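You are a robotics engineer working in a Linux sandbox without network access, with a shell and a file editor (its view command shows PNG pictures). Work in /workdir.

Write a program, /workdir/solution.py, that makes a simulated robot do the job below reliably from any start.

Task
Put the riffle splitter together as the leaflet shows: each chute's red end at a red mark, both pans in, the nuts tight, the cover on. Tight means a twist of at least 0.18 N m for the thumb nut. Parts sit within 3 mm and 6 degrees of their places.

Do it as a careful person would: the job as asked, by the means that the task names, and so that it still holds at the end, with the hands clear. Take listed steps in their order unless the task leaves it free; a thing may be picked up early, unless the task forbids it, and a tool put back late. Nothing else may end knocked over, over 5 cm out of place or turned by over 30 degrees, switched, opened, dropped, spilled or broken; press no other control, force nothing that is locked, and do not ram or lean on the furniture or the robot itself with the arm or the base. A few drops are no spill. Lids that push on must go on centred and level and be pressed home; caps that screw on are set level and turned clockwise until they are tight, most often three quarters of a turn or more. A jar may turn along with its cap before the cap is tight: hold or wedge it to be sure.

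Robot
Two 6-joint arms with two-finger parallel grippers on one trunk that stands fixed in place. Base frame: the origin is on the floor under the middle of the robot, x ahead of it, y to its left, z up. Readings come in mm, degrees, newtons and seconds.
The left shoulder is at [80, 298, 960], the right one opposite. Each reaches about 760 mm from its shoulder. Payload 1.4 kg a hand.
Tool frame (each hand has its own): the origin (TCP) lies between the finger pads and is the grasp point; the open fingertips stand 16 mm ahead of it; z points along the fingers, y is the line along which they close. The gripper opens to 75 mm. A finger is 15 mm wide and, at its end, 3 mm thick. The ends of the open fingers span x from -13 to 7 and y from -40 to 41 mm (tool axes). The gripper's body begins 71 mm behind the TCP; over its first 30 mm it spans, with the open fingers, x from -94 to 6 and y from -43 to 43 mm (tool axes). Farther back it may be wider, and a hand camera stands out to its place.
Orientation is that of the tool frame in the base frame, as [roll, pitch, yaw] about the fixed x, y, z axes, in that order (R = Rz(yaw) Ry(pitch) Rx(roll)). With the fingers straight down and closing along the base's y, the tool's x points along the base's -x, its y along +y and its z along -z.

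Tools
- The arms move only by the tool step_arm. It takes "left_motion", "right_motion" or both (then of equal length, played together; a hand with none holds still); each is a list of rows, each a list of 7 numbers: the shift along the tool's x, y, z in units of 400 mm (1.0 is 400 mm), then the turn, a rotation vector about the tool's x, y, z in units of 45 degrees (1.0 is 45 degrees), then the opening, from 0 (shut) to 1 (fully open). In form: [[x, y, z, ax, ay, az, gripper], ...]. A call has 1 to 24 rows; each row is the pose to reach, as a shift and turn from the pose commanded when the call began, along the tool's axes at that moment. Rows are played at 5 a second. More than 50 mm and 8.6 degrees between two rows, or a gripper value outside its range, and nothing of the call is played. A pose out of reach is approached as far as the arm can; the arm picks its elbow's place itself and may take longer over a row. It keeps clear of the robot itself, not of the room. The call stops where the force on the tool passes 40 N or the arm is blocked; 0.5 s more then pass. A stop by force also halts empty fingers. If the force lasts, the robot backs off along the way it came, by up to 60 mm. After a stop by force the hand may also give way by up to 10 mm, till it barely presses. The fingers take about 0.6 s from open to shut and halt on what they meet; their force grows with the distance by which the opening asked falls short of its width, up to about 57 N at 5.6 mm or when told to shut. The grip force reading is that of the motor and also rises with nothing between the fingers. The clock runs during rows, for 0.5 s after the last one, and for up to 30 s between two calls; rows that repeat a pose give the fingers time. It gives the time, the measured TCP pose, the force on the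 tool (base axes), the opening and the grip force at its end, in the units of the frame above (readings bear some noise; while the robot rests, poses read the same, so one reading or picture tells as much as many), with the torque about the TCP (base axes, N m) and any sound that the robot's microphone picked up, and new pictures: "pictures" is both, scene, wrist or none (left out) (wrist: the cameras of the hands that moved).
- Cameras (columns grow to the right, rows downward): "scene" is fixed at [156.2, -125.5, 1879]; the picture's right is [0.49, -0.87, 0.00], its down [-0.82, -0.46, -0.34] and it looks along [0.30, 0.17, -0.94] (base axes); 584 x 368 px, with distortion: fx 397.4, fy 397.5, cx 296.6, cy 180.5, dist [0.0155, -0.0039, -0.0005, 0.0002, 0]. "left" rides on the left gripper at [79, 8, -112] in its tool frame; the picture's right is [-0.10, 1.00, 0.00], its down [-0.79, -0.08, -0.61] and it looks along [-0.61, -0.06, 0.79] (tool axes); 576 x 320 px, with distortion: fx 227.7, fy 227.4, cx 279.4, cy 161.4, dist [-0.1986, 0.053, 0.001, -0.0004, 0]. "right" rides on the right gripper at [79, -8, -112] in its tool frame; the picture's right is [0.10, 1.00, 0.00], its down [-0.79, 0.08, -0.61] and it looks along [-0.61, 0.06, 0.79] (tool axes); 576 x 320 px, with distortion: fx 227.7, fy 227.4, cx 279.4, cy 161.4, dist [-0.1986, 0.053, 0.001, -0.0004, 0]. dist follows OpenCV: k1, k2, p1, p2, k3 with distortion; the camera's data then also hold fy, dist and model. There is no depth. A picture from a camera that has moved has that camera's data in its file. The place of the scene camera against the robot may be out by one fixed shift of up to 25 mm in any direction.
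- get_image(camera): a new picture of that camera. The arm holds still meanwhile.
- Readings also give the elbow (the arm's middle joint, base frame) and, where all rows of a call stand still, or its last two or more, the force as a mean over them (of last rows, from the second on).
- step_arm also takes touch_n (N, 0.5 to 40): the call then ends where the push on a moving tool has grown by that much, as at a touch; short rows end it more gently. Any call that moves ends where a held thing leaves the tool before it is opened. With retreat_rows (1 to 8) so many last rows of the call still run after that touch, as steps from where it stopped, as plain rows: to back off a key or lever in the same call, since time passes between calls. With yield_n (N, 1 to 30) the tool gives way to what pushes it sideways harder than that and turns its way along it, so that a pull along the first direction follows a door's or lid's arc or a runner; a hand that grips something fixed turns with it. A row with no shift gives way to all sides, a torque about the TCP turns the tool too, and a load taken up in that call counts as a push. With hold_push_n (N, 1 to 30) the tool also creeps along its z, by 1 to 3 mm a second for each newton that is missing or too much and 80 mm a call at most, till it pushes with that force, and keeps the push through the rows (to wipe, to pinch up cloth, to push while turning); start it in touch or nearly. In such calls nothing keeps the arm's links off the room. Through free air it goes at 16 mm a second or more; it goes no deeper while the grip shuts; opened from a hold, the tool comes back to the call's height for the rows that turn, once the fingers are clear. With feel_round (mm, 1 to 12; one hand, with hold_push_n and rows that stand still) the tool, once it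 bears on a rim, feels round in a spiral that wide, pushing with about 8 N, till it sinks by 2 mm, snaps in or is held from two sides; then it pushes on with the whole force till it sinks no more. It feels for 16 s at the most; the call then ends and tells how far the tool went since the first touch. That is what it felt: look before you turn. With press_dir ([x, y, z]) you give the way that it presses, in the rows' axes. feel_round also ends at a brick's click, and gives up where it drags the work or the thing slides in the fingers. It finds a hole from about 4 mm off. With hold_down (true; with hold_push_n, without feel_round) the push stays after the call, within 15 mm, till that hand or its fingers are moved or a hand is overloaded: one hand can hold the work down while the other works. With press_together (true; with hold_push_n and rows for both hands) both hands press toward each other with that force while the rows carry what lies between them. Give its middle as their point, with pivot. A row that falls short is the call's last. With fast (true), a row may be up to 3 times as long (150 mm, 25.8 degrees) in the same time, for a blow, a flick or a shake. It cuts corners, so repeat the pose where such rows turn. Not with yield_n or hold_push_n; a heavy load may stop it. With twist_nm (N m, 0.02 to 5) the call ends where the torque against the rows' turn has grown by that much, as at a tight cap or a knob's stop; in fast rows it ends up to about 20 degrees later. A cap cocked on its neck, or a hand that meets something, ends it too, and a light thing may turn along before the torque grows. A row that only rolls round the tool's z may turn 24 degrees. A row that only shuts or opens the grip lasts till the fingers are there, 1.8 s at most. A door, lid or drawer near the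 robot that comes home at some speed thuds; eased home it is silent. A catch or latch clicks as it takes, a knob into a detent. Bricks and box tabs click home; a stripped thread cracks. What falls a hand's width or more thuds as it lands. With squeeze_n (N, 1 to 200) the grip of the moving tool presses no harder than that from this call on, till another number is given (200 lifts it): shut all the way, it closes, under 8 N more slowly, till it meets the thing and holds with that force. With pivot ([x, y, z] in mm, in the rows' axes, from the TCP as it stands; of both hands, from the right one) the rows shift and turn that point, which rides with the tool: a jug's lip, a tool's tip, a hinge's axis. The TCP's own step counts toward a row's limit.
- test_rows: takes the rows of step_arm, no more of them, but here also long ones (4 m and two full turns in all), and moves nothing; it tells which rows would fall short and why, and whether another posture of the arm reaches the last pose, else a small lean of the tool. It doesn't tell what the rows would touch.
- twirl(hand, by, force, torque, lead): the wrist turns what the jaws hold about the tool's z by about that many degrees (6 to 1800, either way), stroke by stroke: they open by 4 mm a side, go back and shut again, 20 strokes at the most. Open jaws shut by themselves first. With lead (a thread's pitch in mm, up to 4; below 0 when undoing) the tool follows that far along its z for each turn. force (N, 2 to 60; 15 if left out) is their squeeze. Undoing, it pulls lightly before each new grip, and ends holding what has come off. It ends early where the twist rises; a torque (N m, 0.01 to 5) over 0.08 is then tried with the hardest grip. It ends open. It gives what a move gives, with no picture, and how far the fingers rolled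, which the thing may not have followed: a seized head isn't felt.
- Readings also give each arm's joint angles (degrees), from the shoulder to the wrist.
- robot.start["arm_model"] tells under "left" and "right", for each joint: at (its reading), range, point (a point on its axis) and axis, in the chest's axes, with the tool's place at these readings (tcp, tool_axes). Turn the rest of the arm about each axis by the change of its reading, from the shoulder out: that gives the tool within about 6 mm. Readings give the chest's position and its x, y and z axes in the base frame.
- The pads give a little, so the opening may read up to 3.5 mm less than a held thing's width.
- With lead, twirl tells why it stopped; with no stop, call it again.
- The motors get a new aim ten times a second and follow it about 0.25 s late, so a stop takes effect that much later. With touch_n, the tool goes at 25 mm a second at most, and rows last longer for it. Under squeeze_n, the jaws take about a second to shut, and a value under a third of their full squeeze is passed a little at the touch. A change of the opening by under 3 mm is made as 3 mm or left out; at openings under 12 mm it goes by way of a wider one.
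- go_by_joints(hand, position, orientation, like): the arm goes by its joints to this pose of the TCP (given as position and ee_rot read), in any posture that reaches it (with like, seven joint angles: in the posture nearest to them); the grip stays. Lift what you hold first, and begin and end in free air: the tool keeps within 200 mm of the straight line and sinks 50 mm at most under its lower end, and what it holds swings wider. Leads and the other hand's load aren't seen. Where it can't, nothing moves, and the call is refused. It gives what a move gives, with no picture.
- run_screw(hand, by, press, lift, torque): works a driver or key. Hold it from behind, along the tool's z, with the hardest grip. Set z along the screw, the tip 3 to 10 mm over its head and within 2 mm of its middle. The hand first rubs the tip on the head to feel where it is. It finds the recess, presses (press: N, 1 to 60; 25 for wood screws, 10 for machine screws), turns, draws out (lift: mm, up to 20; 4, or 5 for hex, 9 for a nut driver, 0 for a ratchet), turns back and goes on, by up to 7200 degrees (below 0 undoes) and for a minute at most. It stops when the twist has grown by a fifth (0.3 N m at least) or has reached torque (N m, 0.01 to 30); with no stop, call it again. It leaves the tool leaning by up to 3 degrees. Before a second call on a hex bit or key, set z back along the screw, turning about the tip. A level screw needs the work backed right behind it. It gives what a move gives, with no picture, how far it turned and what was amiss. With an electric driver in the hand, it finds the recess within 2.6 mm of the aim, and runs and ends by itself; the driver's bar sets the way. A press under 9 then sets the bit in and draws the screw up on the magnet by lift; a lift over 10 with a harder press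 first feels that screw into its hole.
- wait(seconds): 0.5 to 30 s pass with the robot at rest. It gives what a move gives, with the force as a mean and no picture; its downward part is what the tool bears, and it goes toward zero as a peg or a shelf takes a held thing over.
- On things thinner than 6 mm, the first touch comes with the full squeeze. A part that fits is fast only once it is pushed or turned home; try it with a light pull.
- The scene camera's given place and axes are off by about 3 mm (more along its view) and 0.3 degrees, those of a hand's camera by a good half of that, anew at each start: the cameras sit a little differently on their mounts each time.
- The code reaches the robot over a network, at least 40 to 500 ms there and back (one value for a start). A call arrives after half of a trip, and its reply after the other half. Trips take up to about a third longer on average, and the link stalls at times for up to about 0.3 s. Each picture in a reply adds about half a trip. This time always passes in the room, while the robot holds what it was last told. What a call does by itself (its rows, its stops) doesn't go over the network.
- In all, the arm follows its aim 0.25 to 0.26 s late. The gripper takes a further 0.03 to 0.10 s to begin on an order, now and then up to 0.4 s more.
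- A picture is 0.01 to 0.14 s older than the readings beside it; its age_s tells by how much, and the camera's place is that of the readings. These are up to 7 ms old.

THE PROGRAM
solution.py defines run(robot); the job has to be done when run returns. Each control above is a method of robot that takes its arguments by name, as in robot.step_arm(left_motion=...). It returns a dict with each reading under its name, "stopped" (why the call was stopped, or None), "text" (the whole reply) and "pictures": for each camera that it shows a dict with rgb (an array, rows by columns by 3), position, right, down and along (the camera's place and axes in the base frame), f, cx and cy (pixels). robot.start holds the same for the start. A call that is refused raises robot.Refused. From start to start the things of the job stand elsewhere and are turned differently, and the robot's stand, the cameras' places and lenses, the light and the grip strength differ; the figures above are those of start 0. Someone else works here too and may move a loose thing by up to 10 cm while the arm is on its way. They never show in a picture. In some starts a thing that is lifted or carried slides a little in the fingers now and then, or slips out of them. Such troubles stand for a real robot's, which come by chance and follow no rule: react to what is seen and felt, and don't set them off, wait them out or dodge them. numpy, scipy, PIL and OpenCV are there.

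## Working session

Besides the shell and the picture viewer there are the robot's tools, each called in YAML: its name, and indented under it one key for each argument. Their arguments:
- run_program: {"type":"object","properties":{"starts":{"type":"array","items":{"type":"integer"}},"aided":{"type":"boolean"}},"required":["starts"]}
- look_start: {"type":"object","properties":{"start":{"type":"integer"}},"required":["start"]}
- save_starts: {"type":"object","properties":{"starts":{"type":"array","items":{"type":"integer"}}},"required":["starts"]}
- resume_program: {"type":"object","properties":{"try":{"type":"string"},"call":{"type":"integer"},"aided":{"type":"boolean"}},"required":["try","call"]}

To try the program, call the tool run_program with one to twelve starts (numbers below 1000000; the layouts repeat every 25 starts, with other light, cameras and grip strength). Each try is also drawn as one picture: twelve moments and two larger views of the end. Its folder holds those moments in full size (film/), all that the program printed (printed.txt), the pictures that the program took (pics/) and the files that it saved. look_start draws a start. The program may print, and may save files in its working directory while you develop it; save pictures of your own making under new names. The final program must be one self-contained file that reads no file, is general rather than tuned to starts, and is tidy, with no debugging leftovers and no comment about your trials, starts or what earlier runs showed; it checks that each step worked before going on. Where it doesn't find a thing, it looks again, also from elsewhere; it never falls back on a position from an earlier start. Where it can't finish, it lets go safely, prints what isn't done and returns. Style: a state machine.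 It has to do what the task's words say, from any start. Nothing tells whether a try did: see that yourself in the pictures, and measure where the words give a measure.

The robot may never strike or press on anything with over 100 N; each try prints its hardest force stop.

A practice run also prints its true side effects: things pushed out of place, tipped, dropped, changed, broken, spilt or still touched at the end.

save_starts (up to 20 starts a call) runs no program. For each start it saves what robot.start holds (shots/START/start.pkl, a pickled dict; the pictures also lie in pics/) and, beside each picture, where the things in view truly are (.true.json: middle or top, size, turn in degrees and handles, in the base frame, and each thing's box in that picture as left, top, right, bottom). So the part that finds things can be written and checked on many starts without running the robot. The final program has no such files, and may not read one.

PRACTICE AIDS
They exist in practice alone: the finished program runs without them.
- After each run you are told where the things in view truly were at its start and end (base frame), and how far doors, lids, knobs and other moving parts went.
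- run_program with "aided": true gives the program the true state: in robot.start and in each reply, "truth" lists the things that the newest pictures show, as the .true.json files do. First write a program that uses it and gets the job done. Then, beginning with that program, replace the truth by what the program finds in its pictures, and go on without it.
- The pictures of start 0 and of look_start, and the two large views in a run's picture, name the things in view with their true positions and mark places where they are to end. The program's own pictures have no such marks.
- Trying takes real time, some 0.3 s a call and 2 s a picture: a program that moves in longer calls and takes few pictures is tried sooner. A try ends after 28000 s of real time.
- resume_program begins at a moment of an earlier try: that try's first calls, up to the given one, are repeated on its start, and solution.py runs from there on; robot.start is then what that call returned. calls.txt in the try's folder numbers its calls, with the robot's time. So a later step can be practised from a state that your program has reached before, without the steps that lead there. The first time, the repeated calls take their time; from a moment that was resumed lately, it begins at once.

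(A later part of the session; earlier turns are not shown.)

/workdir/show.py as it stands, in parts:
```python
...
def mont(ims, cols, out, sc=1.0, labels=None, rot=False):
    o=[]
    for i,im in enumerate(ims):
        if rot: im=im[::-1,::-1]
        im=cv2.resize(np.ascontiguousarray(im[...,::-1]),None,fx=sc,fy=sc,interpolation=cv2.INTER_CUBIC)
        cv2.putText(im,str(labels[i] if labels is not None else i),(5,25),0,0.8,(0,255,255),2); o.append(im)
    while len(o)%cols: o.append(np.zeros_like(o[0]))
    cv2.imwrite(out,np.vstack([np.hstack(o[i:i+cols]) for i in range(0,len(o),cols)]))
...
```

```bash
cd /workdir; ls; cat src/a_geo.py; cat src/b_shape.py; cat explib.py; cat show.py; cat vis0.py
```

```text
__pycache__
ba0.py
explib.py
k0.py
k1.py
k2.py
pics
runs
shots
show.py
solution.py
src
start0
tmp
vis0.py
import cv2
import numpy as np
from scipy.spatial.transform import Rotation

# ---------------------------------------------------------------- geometry
# Lengths are in mm, angles in degrees; a pose is a 4 x 4 matrix.

EX, EY, EZ = np.eye(3)


def unit(v):
    v = np.asarray(v, float)
    return v / np.maximum(np.linalg.norm(v, axis=-1, keepdims=True), 1e-9)


def shift(x=0.0, y=0.0, z=0.0):
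    T = np.eye(4)
    T[:3, 3] = x, y, z
    return T


def turn(vector):
    T = np.eye(4)
    T[:3, :3] = cv2.Rodrigues(np.radians(np.asarray(vector, float)))[0]
    return T


def rx(angle):
    return turn(EX * angle)


def ry(angle):
    return turn(EY * angle)


def rz(angle):
    return turn(EZ * angle)


def inv(T):
    U = np.eye(4)
    U[:3, :3] = T[:3, :3].T
    U[:3, 3] = -T[:3, :3].T @ T[:3, 3]
    return U


def apply(T, points):
    return np.asarray(points, float) @ T[:3, :3].T + T[:3, 3]


def rotvec(T):
    return Rotation.from_matrix(T[:3, :3]).as_rotvec(degrees=True)


def nudge(T, d):
    """T shifted by d[:3] and turned about its own origin by d[3:], both along the outer axes."""
    U = turn(d[3:]) @ T
    U[:3, 3] = T[:3, 3] + d[:3]
    return U


def gap(A, B):
    """The nudge that takes A to B."""
    return np.r_[B[:3, 3] - A[:3, 3], rotvec(B @ inv(A))]


def yaw_of(T):
    return float(np.degrees(np.arctan2(T[1, 0] - T[0, 1], T[0, 0] + T[1, 1])))


def tilt_of(T):
    return float(np.degrees(np.arccos(np.clip(T[2, 2], -1, 1))))


def wrap(angle, period=360.0):
    return (angle + period / 2) % period - period / 2


def flat(x, y, z, yaw):
    return shift(x, y, z) @ rz(yaw)


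def skew(v):
    return np.array([[0, -v[2], v[1]], [v[2], 0, -v[0]], [-v[1], v[0], 0.0]])


def lever(source, target):
    """Matrix that re-expresses a nudge about the point source as one about the point target."""
    M = np.eye(6)
    M[:3, 3:] = -skew(np.asarray(target) - source) * np.radians(1)
    return M


def spread(*sigmas):
    return np.diag(np.square(np.array(sigmas, float)))


# ---------------------------------------------------------------- shapes

NOTHING, BLUE, RED, STEEL, BLACK, BENCH = range(6)      # materials
HUE, REDNESS, DARK, RIDGE, LIGHT = range(5)             # what marks an edge in a picture
FACES = ((0, 3, 2, 1), (4, 5, 6, 7), (0, 1, 5, 4), (1, 2, 6, 5), (2, 3, 7, 6), (3, 0, 4, 7))
PLANES = 10


class Shape:
    """Convex solids, and the edges and bright rims on them that a camera can follow."""

    def __init__(self):
        self.planes = np.zeros((0, PLANES, 4))
        self.materials = np.zeros(0, int)
        self.edges, self.rims, self.rods = [], [], []
        self.skin = np.zeros((0, 3))

    def _solid(self, planes, material, skin):
        planes = planes + planes[:1] * (PLANES - len(planes))
        self.planes = np.concatenate([self.planes, [planes]])
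        self.materials = np.append(self.materials, material)
        self.skin = np.vstack([self.skin, skin])

    def block(self, corners, material, outline=True):
        """A solid with two four-cornered ends."""
        c = np.array(corners, float)
        planes, skin, sides = [], [], {}
        for face in FACES:
            p = c[list(face)]
            n = unit(np.cross(p[2] - p[0], p[3] - p[1]))
            n = n * np.sign(n @ (p.mean(0) - c.mean(0)))
            planes.append([*n, (p @ n).max()])
            u, v = np.meshgrid(*[np.linspace(0, 1, int(np.linalg.norm(p[k] - p[0]) / 9) + 2) for k in (1, 3)])
            u, v = u.reshape(-1, 1), v.reshape(-1, 1)
            skin.append((1 - v) * ((1 - u) * p[0] + u * p[1]) + v * ((1 - u) * p[3] + u * p[2]))
            for i, j in zip(face, face[1:] + face[:1]):
                sides.setdefault((min(i, j), max(i, j)), []).append(n)
        self._solid(planes, material, np.unique(np.vstack(skin).round(), axis=0))
        if outline:
            self.edges += [(c[i], c[j], n[0], n[1], material) for (i, j), n in sides.items()]

    def box(self, xs, ys, zs, material, outline=True):
        ring = ((0, 0), (1, 0), (1, 1), (0, 1))
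        self.block([(xs[i], ys[j], z) for z in zs for i, j in ring], material, outline)

    def rod(self, a, b, radius, material, outline=True):
        a, b = np.array(a, float), np.array(b, float)
        w = unit(b - a)
        u = unit(np.cross(w, EX if abs(w[0]) < 0.9 else EY))
        ring = [np.cos(t) * u + np.sin(t) * np.cross(w, u) for t in np.arange(8) * np.pi / 4]
        planes = [[*n, n @ a + radius * 0.97] for n in ring] + [[*w, w @ b], [*-w, -w @ a]]
        stops = np.linspace(a, b, int(np.linalg.norm(b - a) / 9) + 2)
        self._solid(planes, material, np.vstack([stops + radius * n for n in ring]))
        if outline:
            self.rods.append((a, b, radius, material))

    def tub(self, bottom, top, height, wall, outline=True):
        """Four walls that lean outward; bottom and top are the outer half sizes."""
        ring = ((-1, -1), (1, -1), (1, 1), (-1, 1))
        for s, t in zip(ring, ring[1:] + ring[:1]):
            self.block([(k[0] * (size[0] - inset), k[1] * (size[1] - inset), z)
                        for size, z in ((bottom, 0), (top, height))
                        for k, inset in ((s, 0), (t, 0), (t, wall), (s, wall))], STEEL, outline)

    def rim(self, a, b, kind=RIDGE):
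        self.rims.append((np.array(a, float), np.array(b, float), kind))

    def outline(self, eye, spacing):
        """Points of the outline seen from eye, each with its tangent, outward way, material and fixed kind."""
        rows = []

        def line(a, b, out, material, kind=-1):
            length = np.linalg.norm(b - a)
            count = max(1, round(length / spacing))
            points = a + np.outer((np.arange(count) + 0.5) / count, b - a)
            rows.append(np.hstack([points, np.tile([*(b - a) / length, *out, material, kind], (count, 1))]))

        for a, b, n, m, material in self.edges:
            if (n @ (eye - a) > 0) != (m @ (eye - a) > 0):
                line(a, b, n + m, material)
        for a, b, kind in self.rims:
            line(a, b, np.cross(b - a, EZ), STEEL, kind)
        for a, b, radius, material in self.rods:
            w = unit(b - a)
            toward = eye - a - w * (w @ (eye - a))
            u = unit(toward)
            v = np.cross(w, u)
            graze = np.arccos(min(radius / np.linalg.norm(toward), 1))
            for t in (graze, -graze):
                n = np.cos(t) * u + np.sin(t) * v
                line(a + radius * n, b + radius * n, n, material)
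            count = max(3, round(np.pi * radius / spacing * 1.5))
            for end, way in ((a, -w), (b, w)):
                arc = (-graze, graze) if way @ (eye - end) < 0 or material == RED else (graze, 2 * np.pi - graze)
                for t in np.linspace(*arc, count + 2)[1:-1]:
                    n = np.cos(t) * u + np.sin(t) * v
                    rows.append([[*(end + radius * n), *np.cross(w, n), *(way if material == RED else n + way),
                                  material, -1]])
        rows = np.vstack(rows)
        return rows[:, :3], rows[:, 3:6], rows[:, 6:9], rows[:, 9].astype(int), rows[:, 10].astype(int)

    def cast(self, eye, rays):
        """Distance to the first solid along each ray, and its material."""
        normals = self.planes[..., :3].astype(np.float32)
        room = (self.planes[..., 3] - self.planes[..., :3] @ eye).astype(np.float32)
        rate = np.einsum('spk,rk->psr', normals, rays.astype(np.float32), optimize=True)
        t = room.T[..., None] / np.where(np.abs(rate) < 1e-7, np.float32(1e-7), rate)
        enter = np.where(rate < -1e-7, t, -np.inf).max(0)
        leave = np.where(rate < -1e-7, np.inf, t).min(0)
        enter[(enter > leave) | (enter < 0)] = np.inf
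        distance = enter.min(0)
        return distance, np.where(np.isfinite(distance), self.materials[enter.argmin(0)], NOTHING)

    def distance(self, points):
        """How far each point is at least from the solids; negative inside."""
        over = np.einsum('spk,rk->psr', self.planes[..., :3], points, optimize=True)
        return (over - self.planes[..., 3].T[..., None]).max(0).min(0)

import numpy as np, pickle, time
from scipy.spatial.transform import Rotation as Rot
def RPY(r): return Rot.from_euler('xyz', r, degrees=True).as_matrix()
def Rz(a): return Rot.from_euler('z', a, degrees=True).as_matrix()
def Ry(a): return Rot.from_euler('y', a, degrees=True).as_matrix()
def Rx(a): return Rot.from_euler('x', a, degrees=True).as_matrix()
DOWN = np.diag([-1.,1.,-1.])
class Arm:
    def __init__(s, robot, side):
        s.r, s.side = robot, side
        s.read(robot.start); s.cp, s.cR = s.p.copy(), s.R.copy(); s.g = 1.0
    def read(s, d):
        s.last = d
        s.p = np.array(d[s.side+'_position'], float); s.R = RPY(d[s.side+'_ee_rot'])
    def move(s, p=None, R=None, g=None, step=40, astep=8, hold=0, **kw):
        p = s.cp if p is None else np.array(p, float); R = s.cR if R is None else R
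        g = s.g if g is None else g
        while True:
            d = s.cR.T @ (p - s.cp); w = Rot.from_matrix(s.cR.T @ R).as_rotvec(degrees=True)
            n = int(max(1, np.ceil(np.linalg.norm(d)/step), np.ceil(np.linalg.norm(w)/astep)))
            m = min(n, 24-hold)
            rows = [[*(d*i/n/400), *(w*i/n/45), g] for i in range(1, m+1)]
            k = dict(kw)
            if m == n: rows += [rows[-1]]*hold
            else: k.pop('pictures', None)
            rep = s.r.step_arm(**{s.side+'_motion': [[float(x) for x in r] for r in rows]}, **k)
            s.cp = s.cp + s.cR @ d*m/n; s.cR = s.cR @ Rot.from_rotvec(w*m/n, degrees=True).as_matrix(); s.g = g
            s.read(rep)
            if rep['stopped']: print('STOP', rep['stopped']); s.cp, s.cR = s.p.copy(), s.R.copy(); return rep
            if m == n: return rep
    def err(s):
        return np.round(s.p - s.cp, 1), np.round(Rot.from_matrix(s.R @ s.cR.T).as_rotvec(degrees=True), 1)

LIM = np.array([[-148,173],[-88,118],[2,175],[-88,88],[2,178],[-118,118]], float)
FA = np.degrees(np.arctan2(60, 245)); L1, L2 = 264.0, np.hypot(245, 60)
def ik(side, p, R):
    sg = 1 if side == 'left' else -1
    W = np.asarray(p, float) + R @ [-44, 0, -166.3] - [60, 300*sg, 960]
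    psi = np.degrees(np.arctan2(W[1], W[0]))
    phi, t5, t6 = Rot.from_matrix(Rz(-psi) @ R @ DOWN).as_euler('YXZ', degrees=True)
    r = np.hypot(W[0], W[1]) - 20 + 74*np.sin(np.radians(phi)); z = W[2] + 74*np.cos(np.radians(phi))
    d = np.hypot(r, z); c = (d*d - L1*L1 - L2*L2)/(2*L1*L2)
    if c > 1: return None
    b = np.arccos(c)
    q2 = np.degrees(np.arctan2(r, z) - np.arctan2(L2*np.sin(b), L1 + L2*np.cos(b))); q3 = np.degrees(b) + FA
    return np.array([-sg*psi, q2, q3, phi + 180 - q2 - q3, 90 + sg*t5, sg*t6])
def ok(side, p, R, m=3):
    q = ik(side, p, R)
    return q is not None and q[2] > 28 and (q > LIM[:,0]+m).all() and (q < LIM[:,1]-m).all()
def lean(side, p, yaw=0, t0=0):
    sg = 1 if side == 'left' else -1
    psi = np.degrees(np.arctan2(p[1]-300*sg, p[0]-60))
    for t in range(t0, 91, 2):
        R = Rz(psi) @ Ry(-t) @ Rz(yaw-psi) @ DOWN
        if ok(side, p, R): return R, t
    return None, None
def fk(side, q):
    sg = 1 if side == 'left' else -1
    A = Rz(-sg*q[0]); p = np.array([60, 300*sg, 960.]) + A @ [20,0,0]
    A = A @ Ry(q[1]); p = p + A @ [0,0,264]
    A = A @ Ry(q[2]-90); p = p + A @ [245,0,60]
    A = A @ Ry(q[3]-90); p = p + A @ [0,0,-74]
    A = A @ Rx(sg*(q[4]-90)) @ Rz(sg*q[5]) @ DOWN
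    return p + A @ [44,0,166.3], A
def jmove(arm, p, R, g=None, **kw):
    """joint-space interpolation to a pose"""
    q0, q1 = ik(arm.side, arm.cp, arm.cR), ik(arm.side, p, R)
    g = arm.g if g is None else g
    n = 1
    while True:
        P = [fk(arm.side, q0 + (q1-q0)*i/n) for i in range(n+1)]
        if all(np.linalg.norm(a[0]-b[0]) < 45 and Rot.from_matrix(a[1].T@b[1]).magnitude() < np.radians(8) for a, b in zip(P, P[1:])): break
        n += 1
    P = P[1:] + [P[-1]]*2
    while P:
        part, P = P[:24], P[24:]
        rows = [[*map(float, arm.cR.T@(a-arm.cp)/400), *map(float, Rot.from_matrix(arm.cR.T@b).as_rotvec(degrees=True)/45), g] for a, b in part]
        k = dict(kw)
        if P: k.pop('pictures', None)
        rep = arm.r.step_arm(**{arm.side+'_motion': rows}, **k)
        arm.cp, arm.cR = part[-1]; arm.g = g; arm.read(rep)
        for key in rep:
            if 'reach' in key: print(key, rep[key])
        if rep['stopped']: print('STOP', rep['stopped']); arm.cp, arm.cR = arm.p.copy(), arm.R.copy(); break
    return rep

def qread(rep, side):
    q = np.array(rep[side+'_joint angles'], float); return q[[0,1,3,4,5,6]]
def jac(side, q):
    p0, R0 = fk(side, q); J = np.zeros((6,6))
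    for i in range(6):
        qq = q.copy(); qq[i] += 1e-3; p, R = fk(side, qq)
        J[:3,i] = (p-p0)/1e-3; J[3:,i] = Rot.from_matrix(R@R0.T).as_rotvec(degrees=True)/1e-3
    return J     # mm/deg, deg/deg
def torque(rep, side):
    J = jac(side, qread(rep, side))
    return J[:3].T @ np.array(rep[side+'_contact_force'])*57.2958/1000 + J[3:].T @ np.array(rep[side+'_moment'])
def qrows(arm, Q, g=None, **kw):
    g = arm.g if g is None else g
    P = [fk(arm.side, q) for q in Q]
    rows = [[*map(float, arm.cR.T@(a-arm.cp)/400), *map(float, Rot.from_matrix(arm.cR.T@b).as_rotvec(degrees=True)/45), g] for a, b in P]
    rep = arm.r.step_arm(**{arm.side+'_motion': rows}, **kw)
    arm.cp, arm.cR = P[-1]; arm.g = g; arm.read(rep)
    for key in rep:
        if 'reach' in key: print(key, rep[key])
    if rep['stopped']: print('STOP', rep['stopped'])
    return rep
import sys, pickle, cv2, numpy as np
def pics(path):
    return [list(r['pictures'].values())[0] for r in pickle.load(open(path,'rb'))]
def mont(ims, cols, out, sc=1.0, labels=None, rot=False):
    o=[]
    for i,im in enumerate(ims):
        if rot: im=im[::-1,::-1]
        im=cv2.resize(np.ascontiguousarray(im[...,::-1]),None,fx=sc,fy=sc,interpolation=cv2.INTER_CUBIC)
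        cv2.putText(im,str(labels[i] if labels is not None else i),(5,25),0,0.8,(0,255,255),2); o.append(im)
    while len(o)%cols: o.append(np.zeros_like(o[0]))
    cv2.imwrite(out,np.vstack([np.hstack(o[i:i+cols]) for i in range(0,len(o),cols)]))
if __name__=='__main__':
    P=pics(sys.argv[1]); idx=eval(sys.argv[2]); 
    mont([P[i]['rgb'] for i in idx], int(sys.argv[3]), sys.argv[5], float(sys.argv[4]), list(idx), len(sys.argv)>6)
exec(open('src/a_geo.py').read()); exec(open('src/b_shape.py').read())
import pickle
from scipy.ndimage import map_coordinates
np.set_printoptions(precision=2, suppress=True, linewidth=200)
def cam_of(pic):
    T=np.eye(4); T[:3,:3]=Rotation.from_matrix(np.array([pic['right'],pic['down'],pic['along']]).T).as_matrix(); T[:3,3]=pic['position']; return T
def tool_of(rep,side):
    T=np.eye(4); T[:3,:3]=Rotation.from_euler('xyz',rep[side+'_ee_rot'],degrees=True).as_matrix(); T[:3,3]=rep[side+'_position']; return T
def proj(pic,d):
    x=d[:,0]/d[:,2]; y=d[:,1]/d[:,2]; r2=x*x+y*y; k=pic['dist']; s=1+k[0]*r2+k[1]*r2*r2
    return np.c_[pic['f']*(x*s+2*k[2]*x*y+k[3]*(r2+2*x*x))+pic['cx'], pic['fy']*(y*s+k[2]*(r2+2*y*y)+2*k[3]*x*y)+pic['cy']]
def rays(pic,uv):
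    K=np.array([[pic['f'],0,pic['cx']],[0,pic['fy'],pic['cy']],[0,0,1]])
    n=cv2.undistortPointsIter(np.asarray(uv,float).reshape(-1,1,2),K,np.asarray(pic['dist'],float),None,None,(3,40,1e-9)).reshape(-1,2)
    return unit(np.c_[n,np.ones(len(n))])
```

```bash
cd /workdir; cat solution.py; ls runs runs/005_start0 | head -40; cat shots/0/pics/000_scene.true.json | head -120
```

```text
import sys, os
sys.path.insert(0, '/workdir')
from explib import *
np.set_printoptions(precision=2, suppress=True, linewidth=200)
def run(robot):
    L = Arm(robot, 'left'); Rr = Arm(robot, 'right'); log = []
    def rec(A, rep):
        rep['side'] = A.side; rep['qc'] = ik(A.side, A.cp, A.cR); log.append(rep)
    for A, y in ((L, 1), (Rr, -1)):
        R, t = lean(A.side, [450, y*250, 1080], 0, 60)
        jmove(A, np.array([450., y*250, 1080]), R)
        for g in (1, .75, .5, .25, 0, 1):
            rec(A, A.move(g=g, hold=4, pictures='wrist'))
    # the hands look at each other
    for pl, yl, pr, yr in (([330,130,960], -90, [330,-130,960], 0), ([330,130,960], -90, [330,-130,960], 90), ([330,130,960], -90, [330,-130,960], -45), ([330,130,960], -90, [330,-130,960], 45), ([330,130,960], -90, [330,-130,960], -80)):
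        jmove(Rr, np.array(pr, float), Rz(yr) @ DOWN)
        rec(L, jmove(L, np.array(pl, float) + [0,-20,0], Rz(yl) @ Ry(-40) @ DOWN, pictures='both'))
    rec(L, Rr.move(g=0, hold=4)); log[-1]['pictures'] = robot.get_image(camera='left')['pictures']
    jmove(Rr, np.array([330,-130,960.]), DOWN)
    rec(L, Rr.move(g=0, hold=1)); log[-1]['pictures'] = robot.get_image(camera='left')['pictures']
    pickle.dump(log, open('log.pkl', 'wb'))
runs:
003_start20
004_start0
005_start0
006_start0
006_start1
006_start2
007_start0

runs/005_start0:
calls.txt
film
film.png
log.pkl
pics
printed.txt
solution.py
{"time_s": 0.0, "things": [{"name": "splitter frame", "centre": [513.0, 34.0, 805.0], "size": [284.0, 200.0, 131.0], "yaw": -92.0, "tilt": 0, "foot_top_z": [740.0, 871.0], "box": [254, 142, 368, 241]}, {"name": "chute", "centre": [364.0, 160.0, 765.0], "size": [14.0, 52.0, 50.0], "yaw": 175.0, "tilt": 0, "foot_top_z": [740.0, 790.0], "box": [241, 201, 259, 219]}, {"name": "chute", "centre": [380.0, 222.0, 765.0], "size": [14.0, 52.0, 50.0], "yaw": 85.0, "tilt": 0, "foot_top_z": [740.0, 790.0], "box": [226, 185, 243, 206]}, {"name": "chute", "centre": [379.0, 289.0, 765.0], "size": [14.0, 52.0, 50.0], "yaw": 72.0, "tilt": 0, "foot_top_z": [740.0, 790.0], "box": [206, 176, 225, 194]}, {"name": "chute", "centre": [384.0, 345.0, 765.0], "size": [14.0, 52.0, 50.0], "yaw": -109.0, "tilt": 0, "foot_top_z": [740.0, 790.0], "box": [193, 170, 203, 183]}, {"name": "chute", "centre": [411.0, 417.0, 765.0], "size": [14.0, 52.0, 50.0], "yaw": 94.0, "tilt": 0, "foot_top_z": [740.0, 790.0]}, {"name": "chute", "centre": [481.0, 234.0, 765.0], "size": [14.0, 52.0, 50.0], "yaw": -176.0, "tilt": 0, "foot_top_z": [740.0, 790.0], "box": [240, 158, 258, 174]}, {"name": "chute", "centre": [478.0, 283.0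, 765.0], "size": [14.0, 52.0, 50.0], "yaw": 90.0, "tilt": 0, "foot_top_z": [740.0, 790.0], "box": [228, 149, 242, 171]}, {"name": "chute", "centre": [454.0, 326.0, 765.0], "size": [14.0, 52.0, 50.0], "yaw": -119.0, "tilt": 0, "foot_top_z": [740.0, 790.0], "box": [217, 150, 228, 167]}, {"name": "chute", "centre": [475.0, 378.0, 765.0], "size": [14.0, 52.0, 50.0], "yaw": -83.0, "tilt": 0, "foot_top_z": [740.0, 790.0], "box": [202, 136, 216, 152]}, {"name": "chute", "centre": [457.0, 470.0, 765.0], "size": [14.0, 52.0, 50.0], "yaw": 115.0, "tilt": 0, "foot_top_z": [740.0, 790.0]}, {"name": "catch pan", "centre": [551.0, 309.0, 761.0], "size": [174.0, 60.0, 42.0], "yaw": -91.0, "tilt": 0, "foot_top_z": [740.0, 782.0], "box": [211, 115, 269, 160]}, {"name": "catch pan", "centre": [698.0, 376.0, 761.0], "size": [174.0, 60.0, 42.0], "yaw": -119.0, "tilt": 0, "foot_top_z": [740.0, 782.0], "box": [226, 67, 268, 120]}, {"name": "hopper", "centre": [422.0, -292.0, 763.0], "size": [284.0, 92.0, 46.0], "yaw": 91.0, "tilt": 0, "foot_top_z": [740.0, 786.0], "box": [349, 237, 440, 300]}, {"name": "dust cover", "centre": [564.0, -236.0, 756.0], "size": [190.0, 94.0, 33.0], "yaw": -91.0, "tilt": 0, "foot_top_z": [740.0, 773.0], "box": [364, 189, 437, 247]}, {"name": "thumb nut", "centre": [672.0, -215.0, 748.0], "size": [26.0, 26.0, 16.0], "yaw": 116.0, "tilt": 0, "foot_top_z": [740.0, 756.0], "box": [404, 180, 414, 189]}]}
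```

```bash
cd /workdir; ls start0/pics; python3 show.py runs/005_start0/log.pkl "[0,2,4,6]" 2 1.6 tmp/a.png r; python3 show.py runs/005_start0/log.pkl "[9,11,13,15,17,18]" 2 1.6 tmp/b.png r
```

```text
000_left.json
000_left.png
000_right.json
000_right.png
000_scene.json
000_scene.png
```

View /workdir/tmp/a.png

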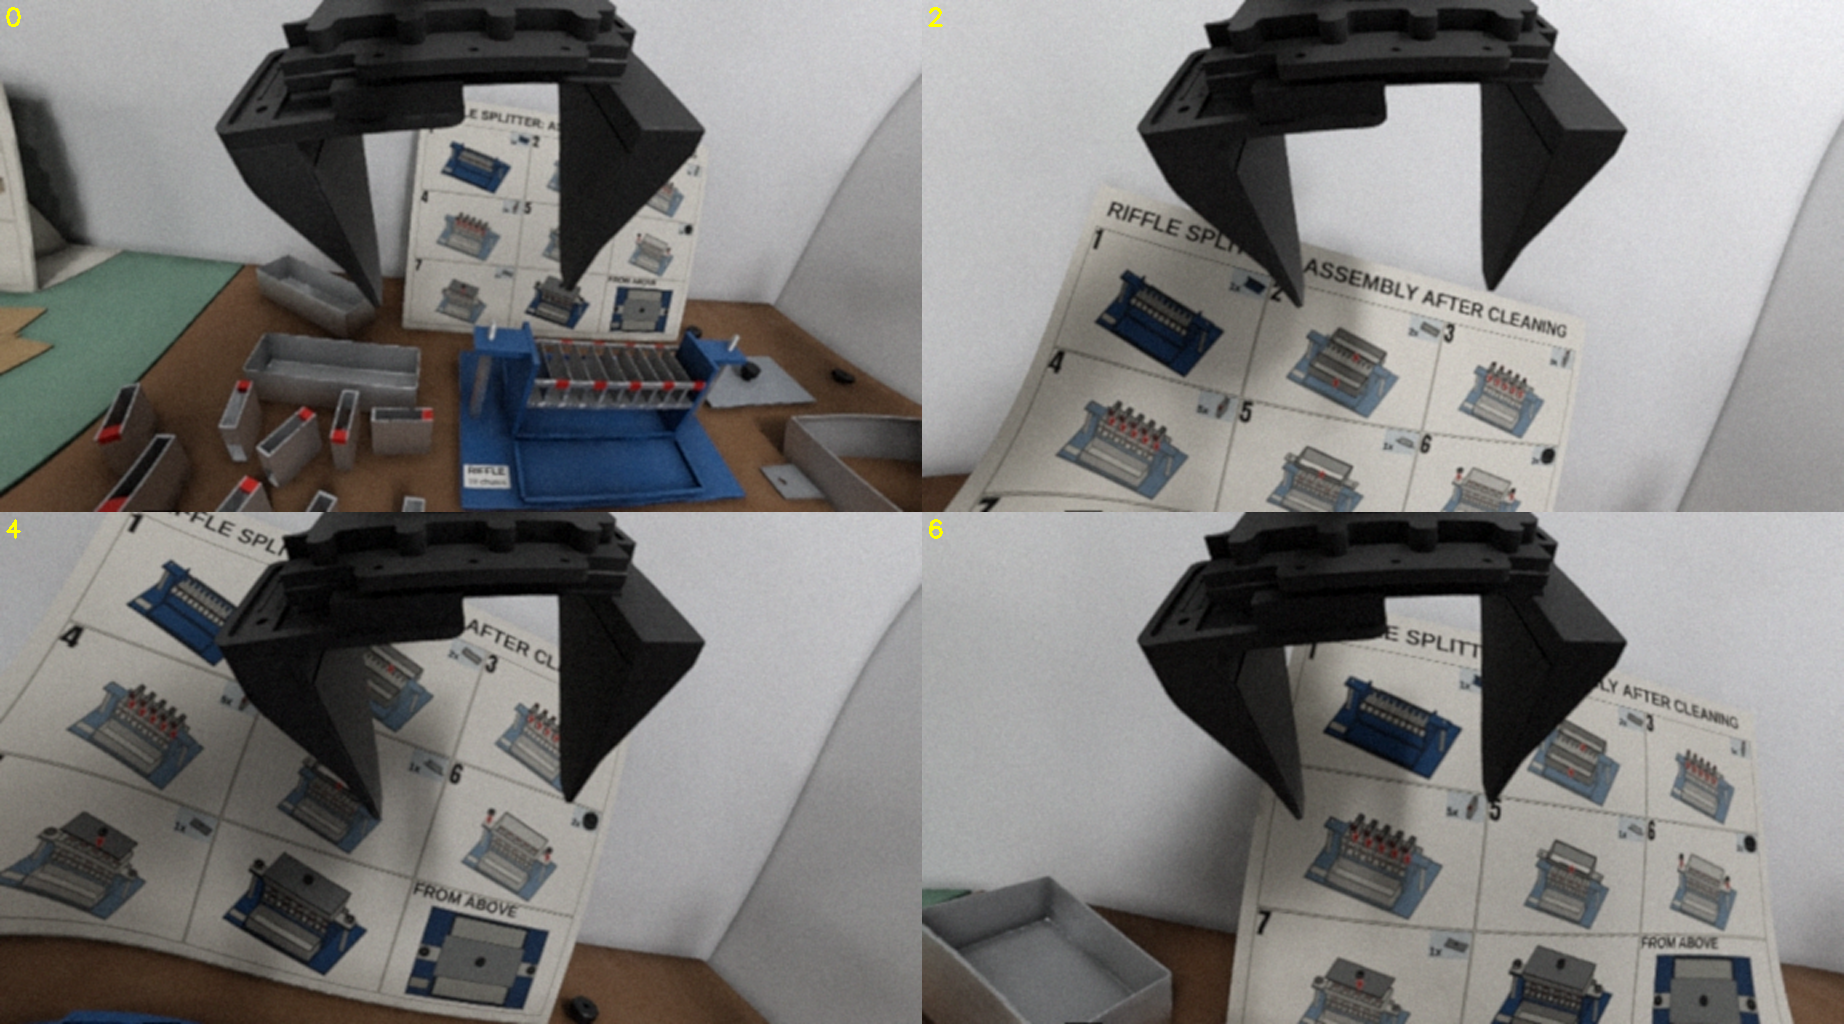

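View /workdir/tmp/b.png

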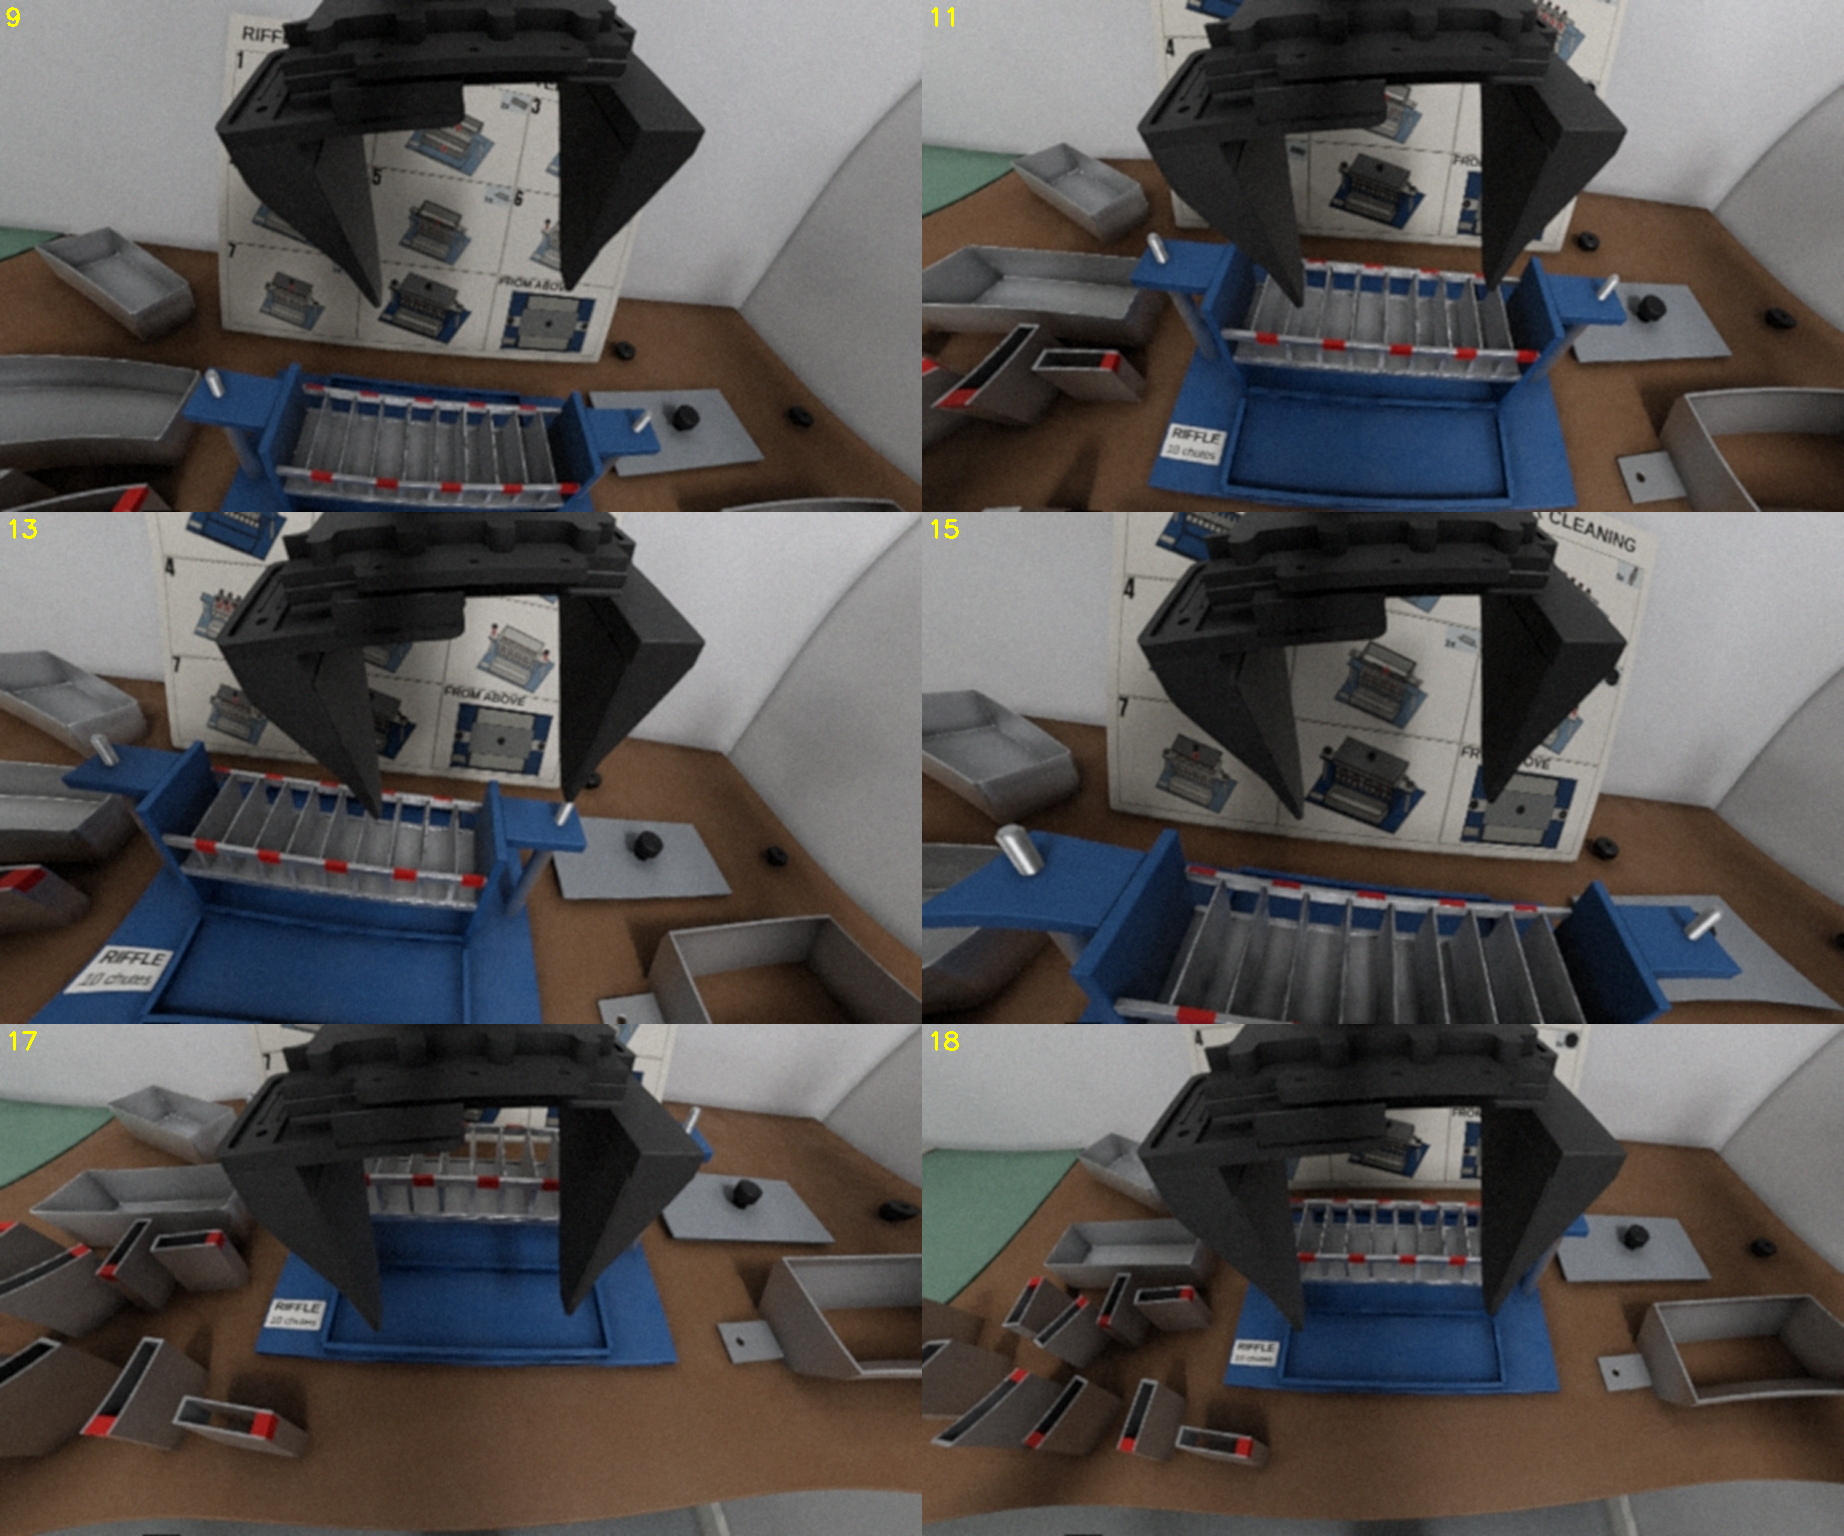

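View /workdir/start0/pics/000_scene.png

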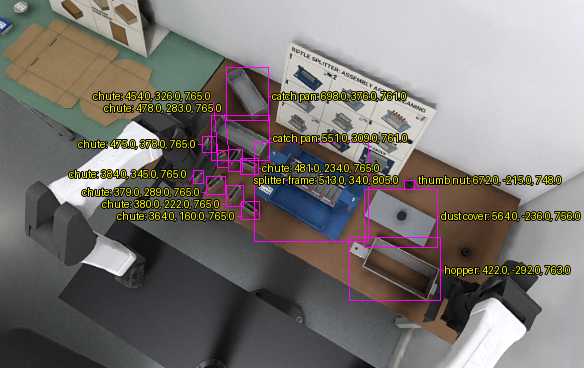

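```bash
cd /workdir; python3 -c "
import pickle
from show import mont
ims=[pickle.load(open(f'shots/{i}/start.pkl','rb'))['pictures']['left']['rgb'] for i in range(25)]
mont(ims,5,'tmp/a.png',0.7,None,True)
"; python3 show.py runs/005_start0/log.pkl "[20,24,28,32,34,35]" 2 1.6 tmp/b.png r
```

```text
(no output)
```

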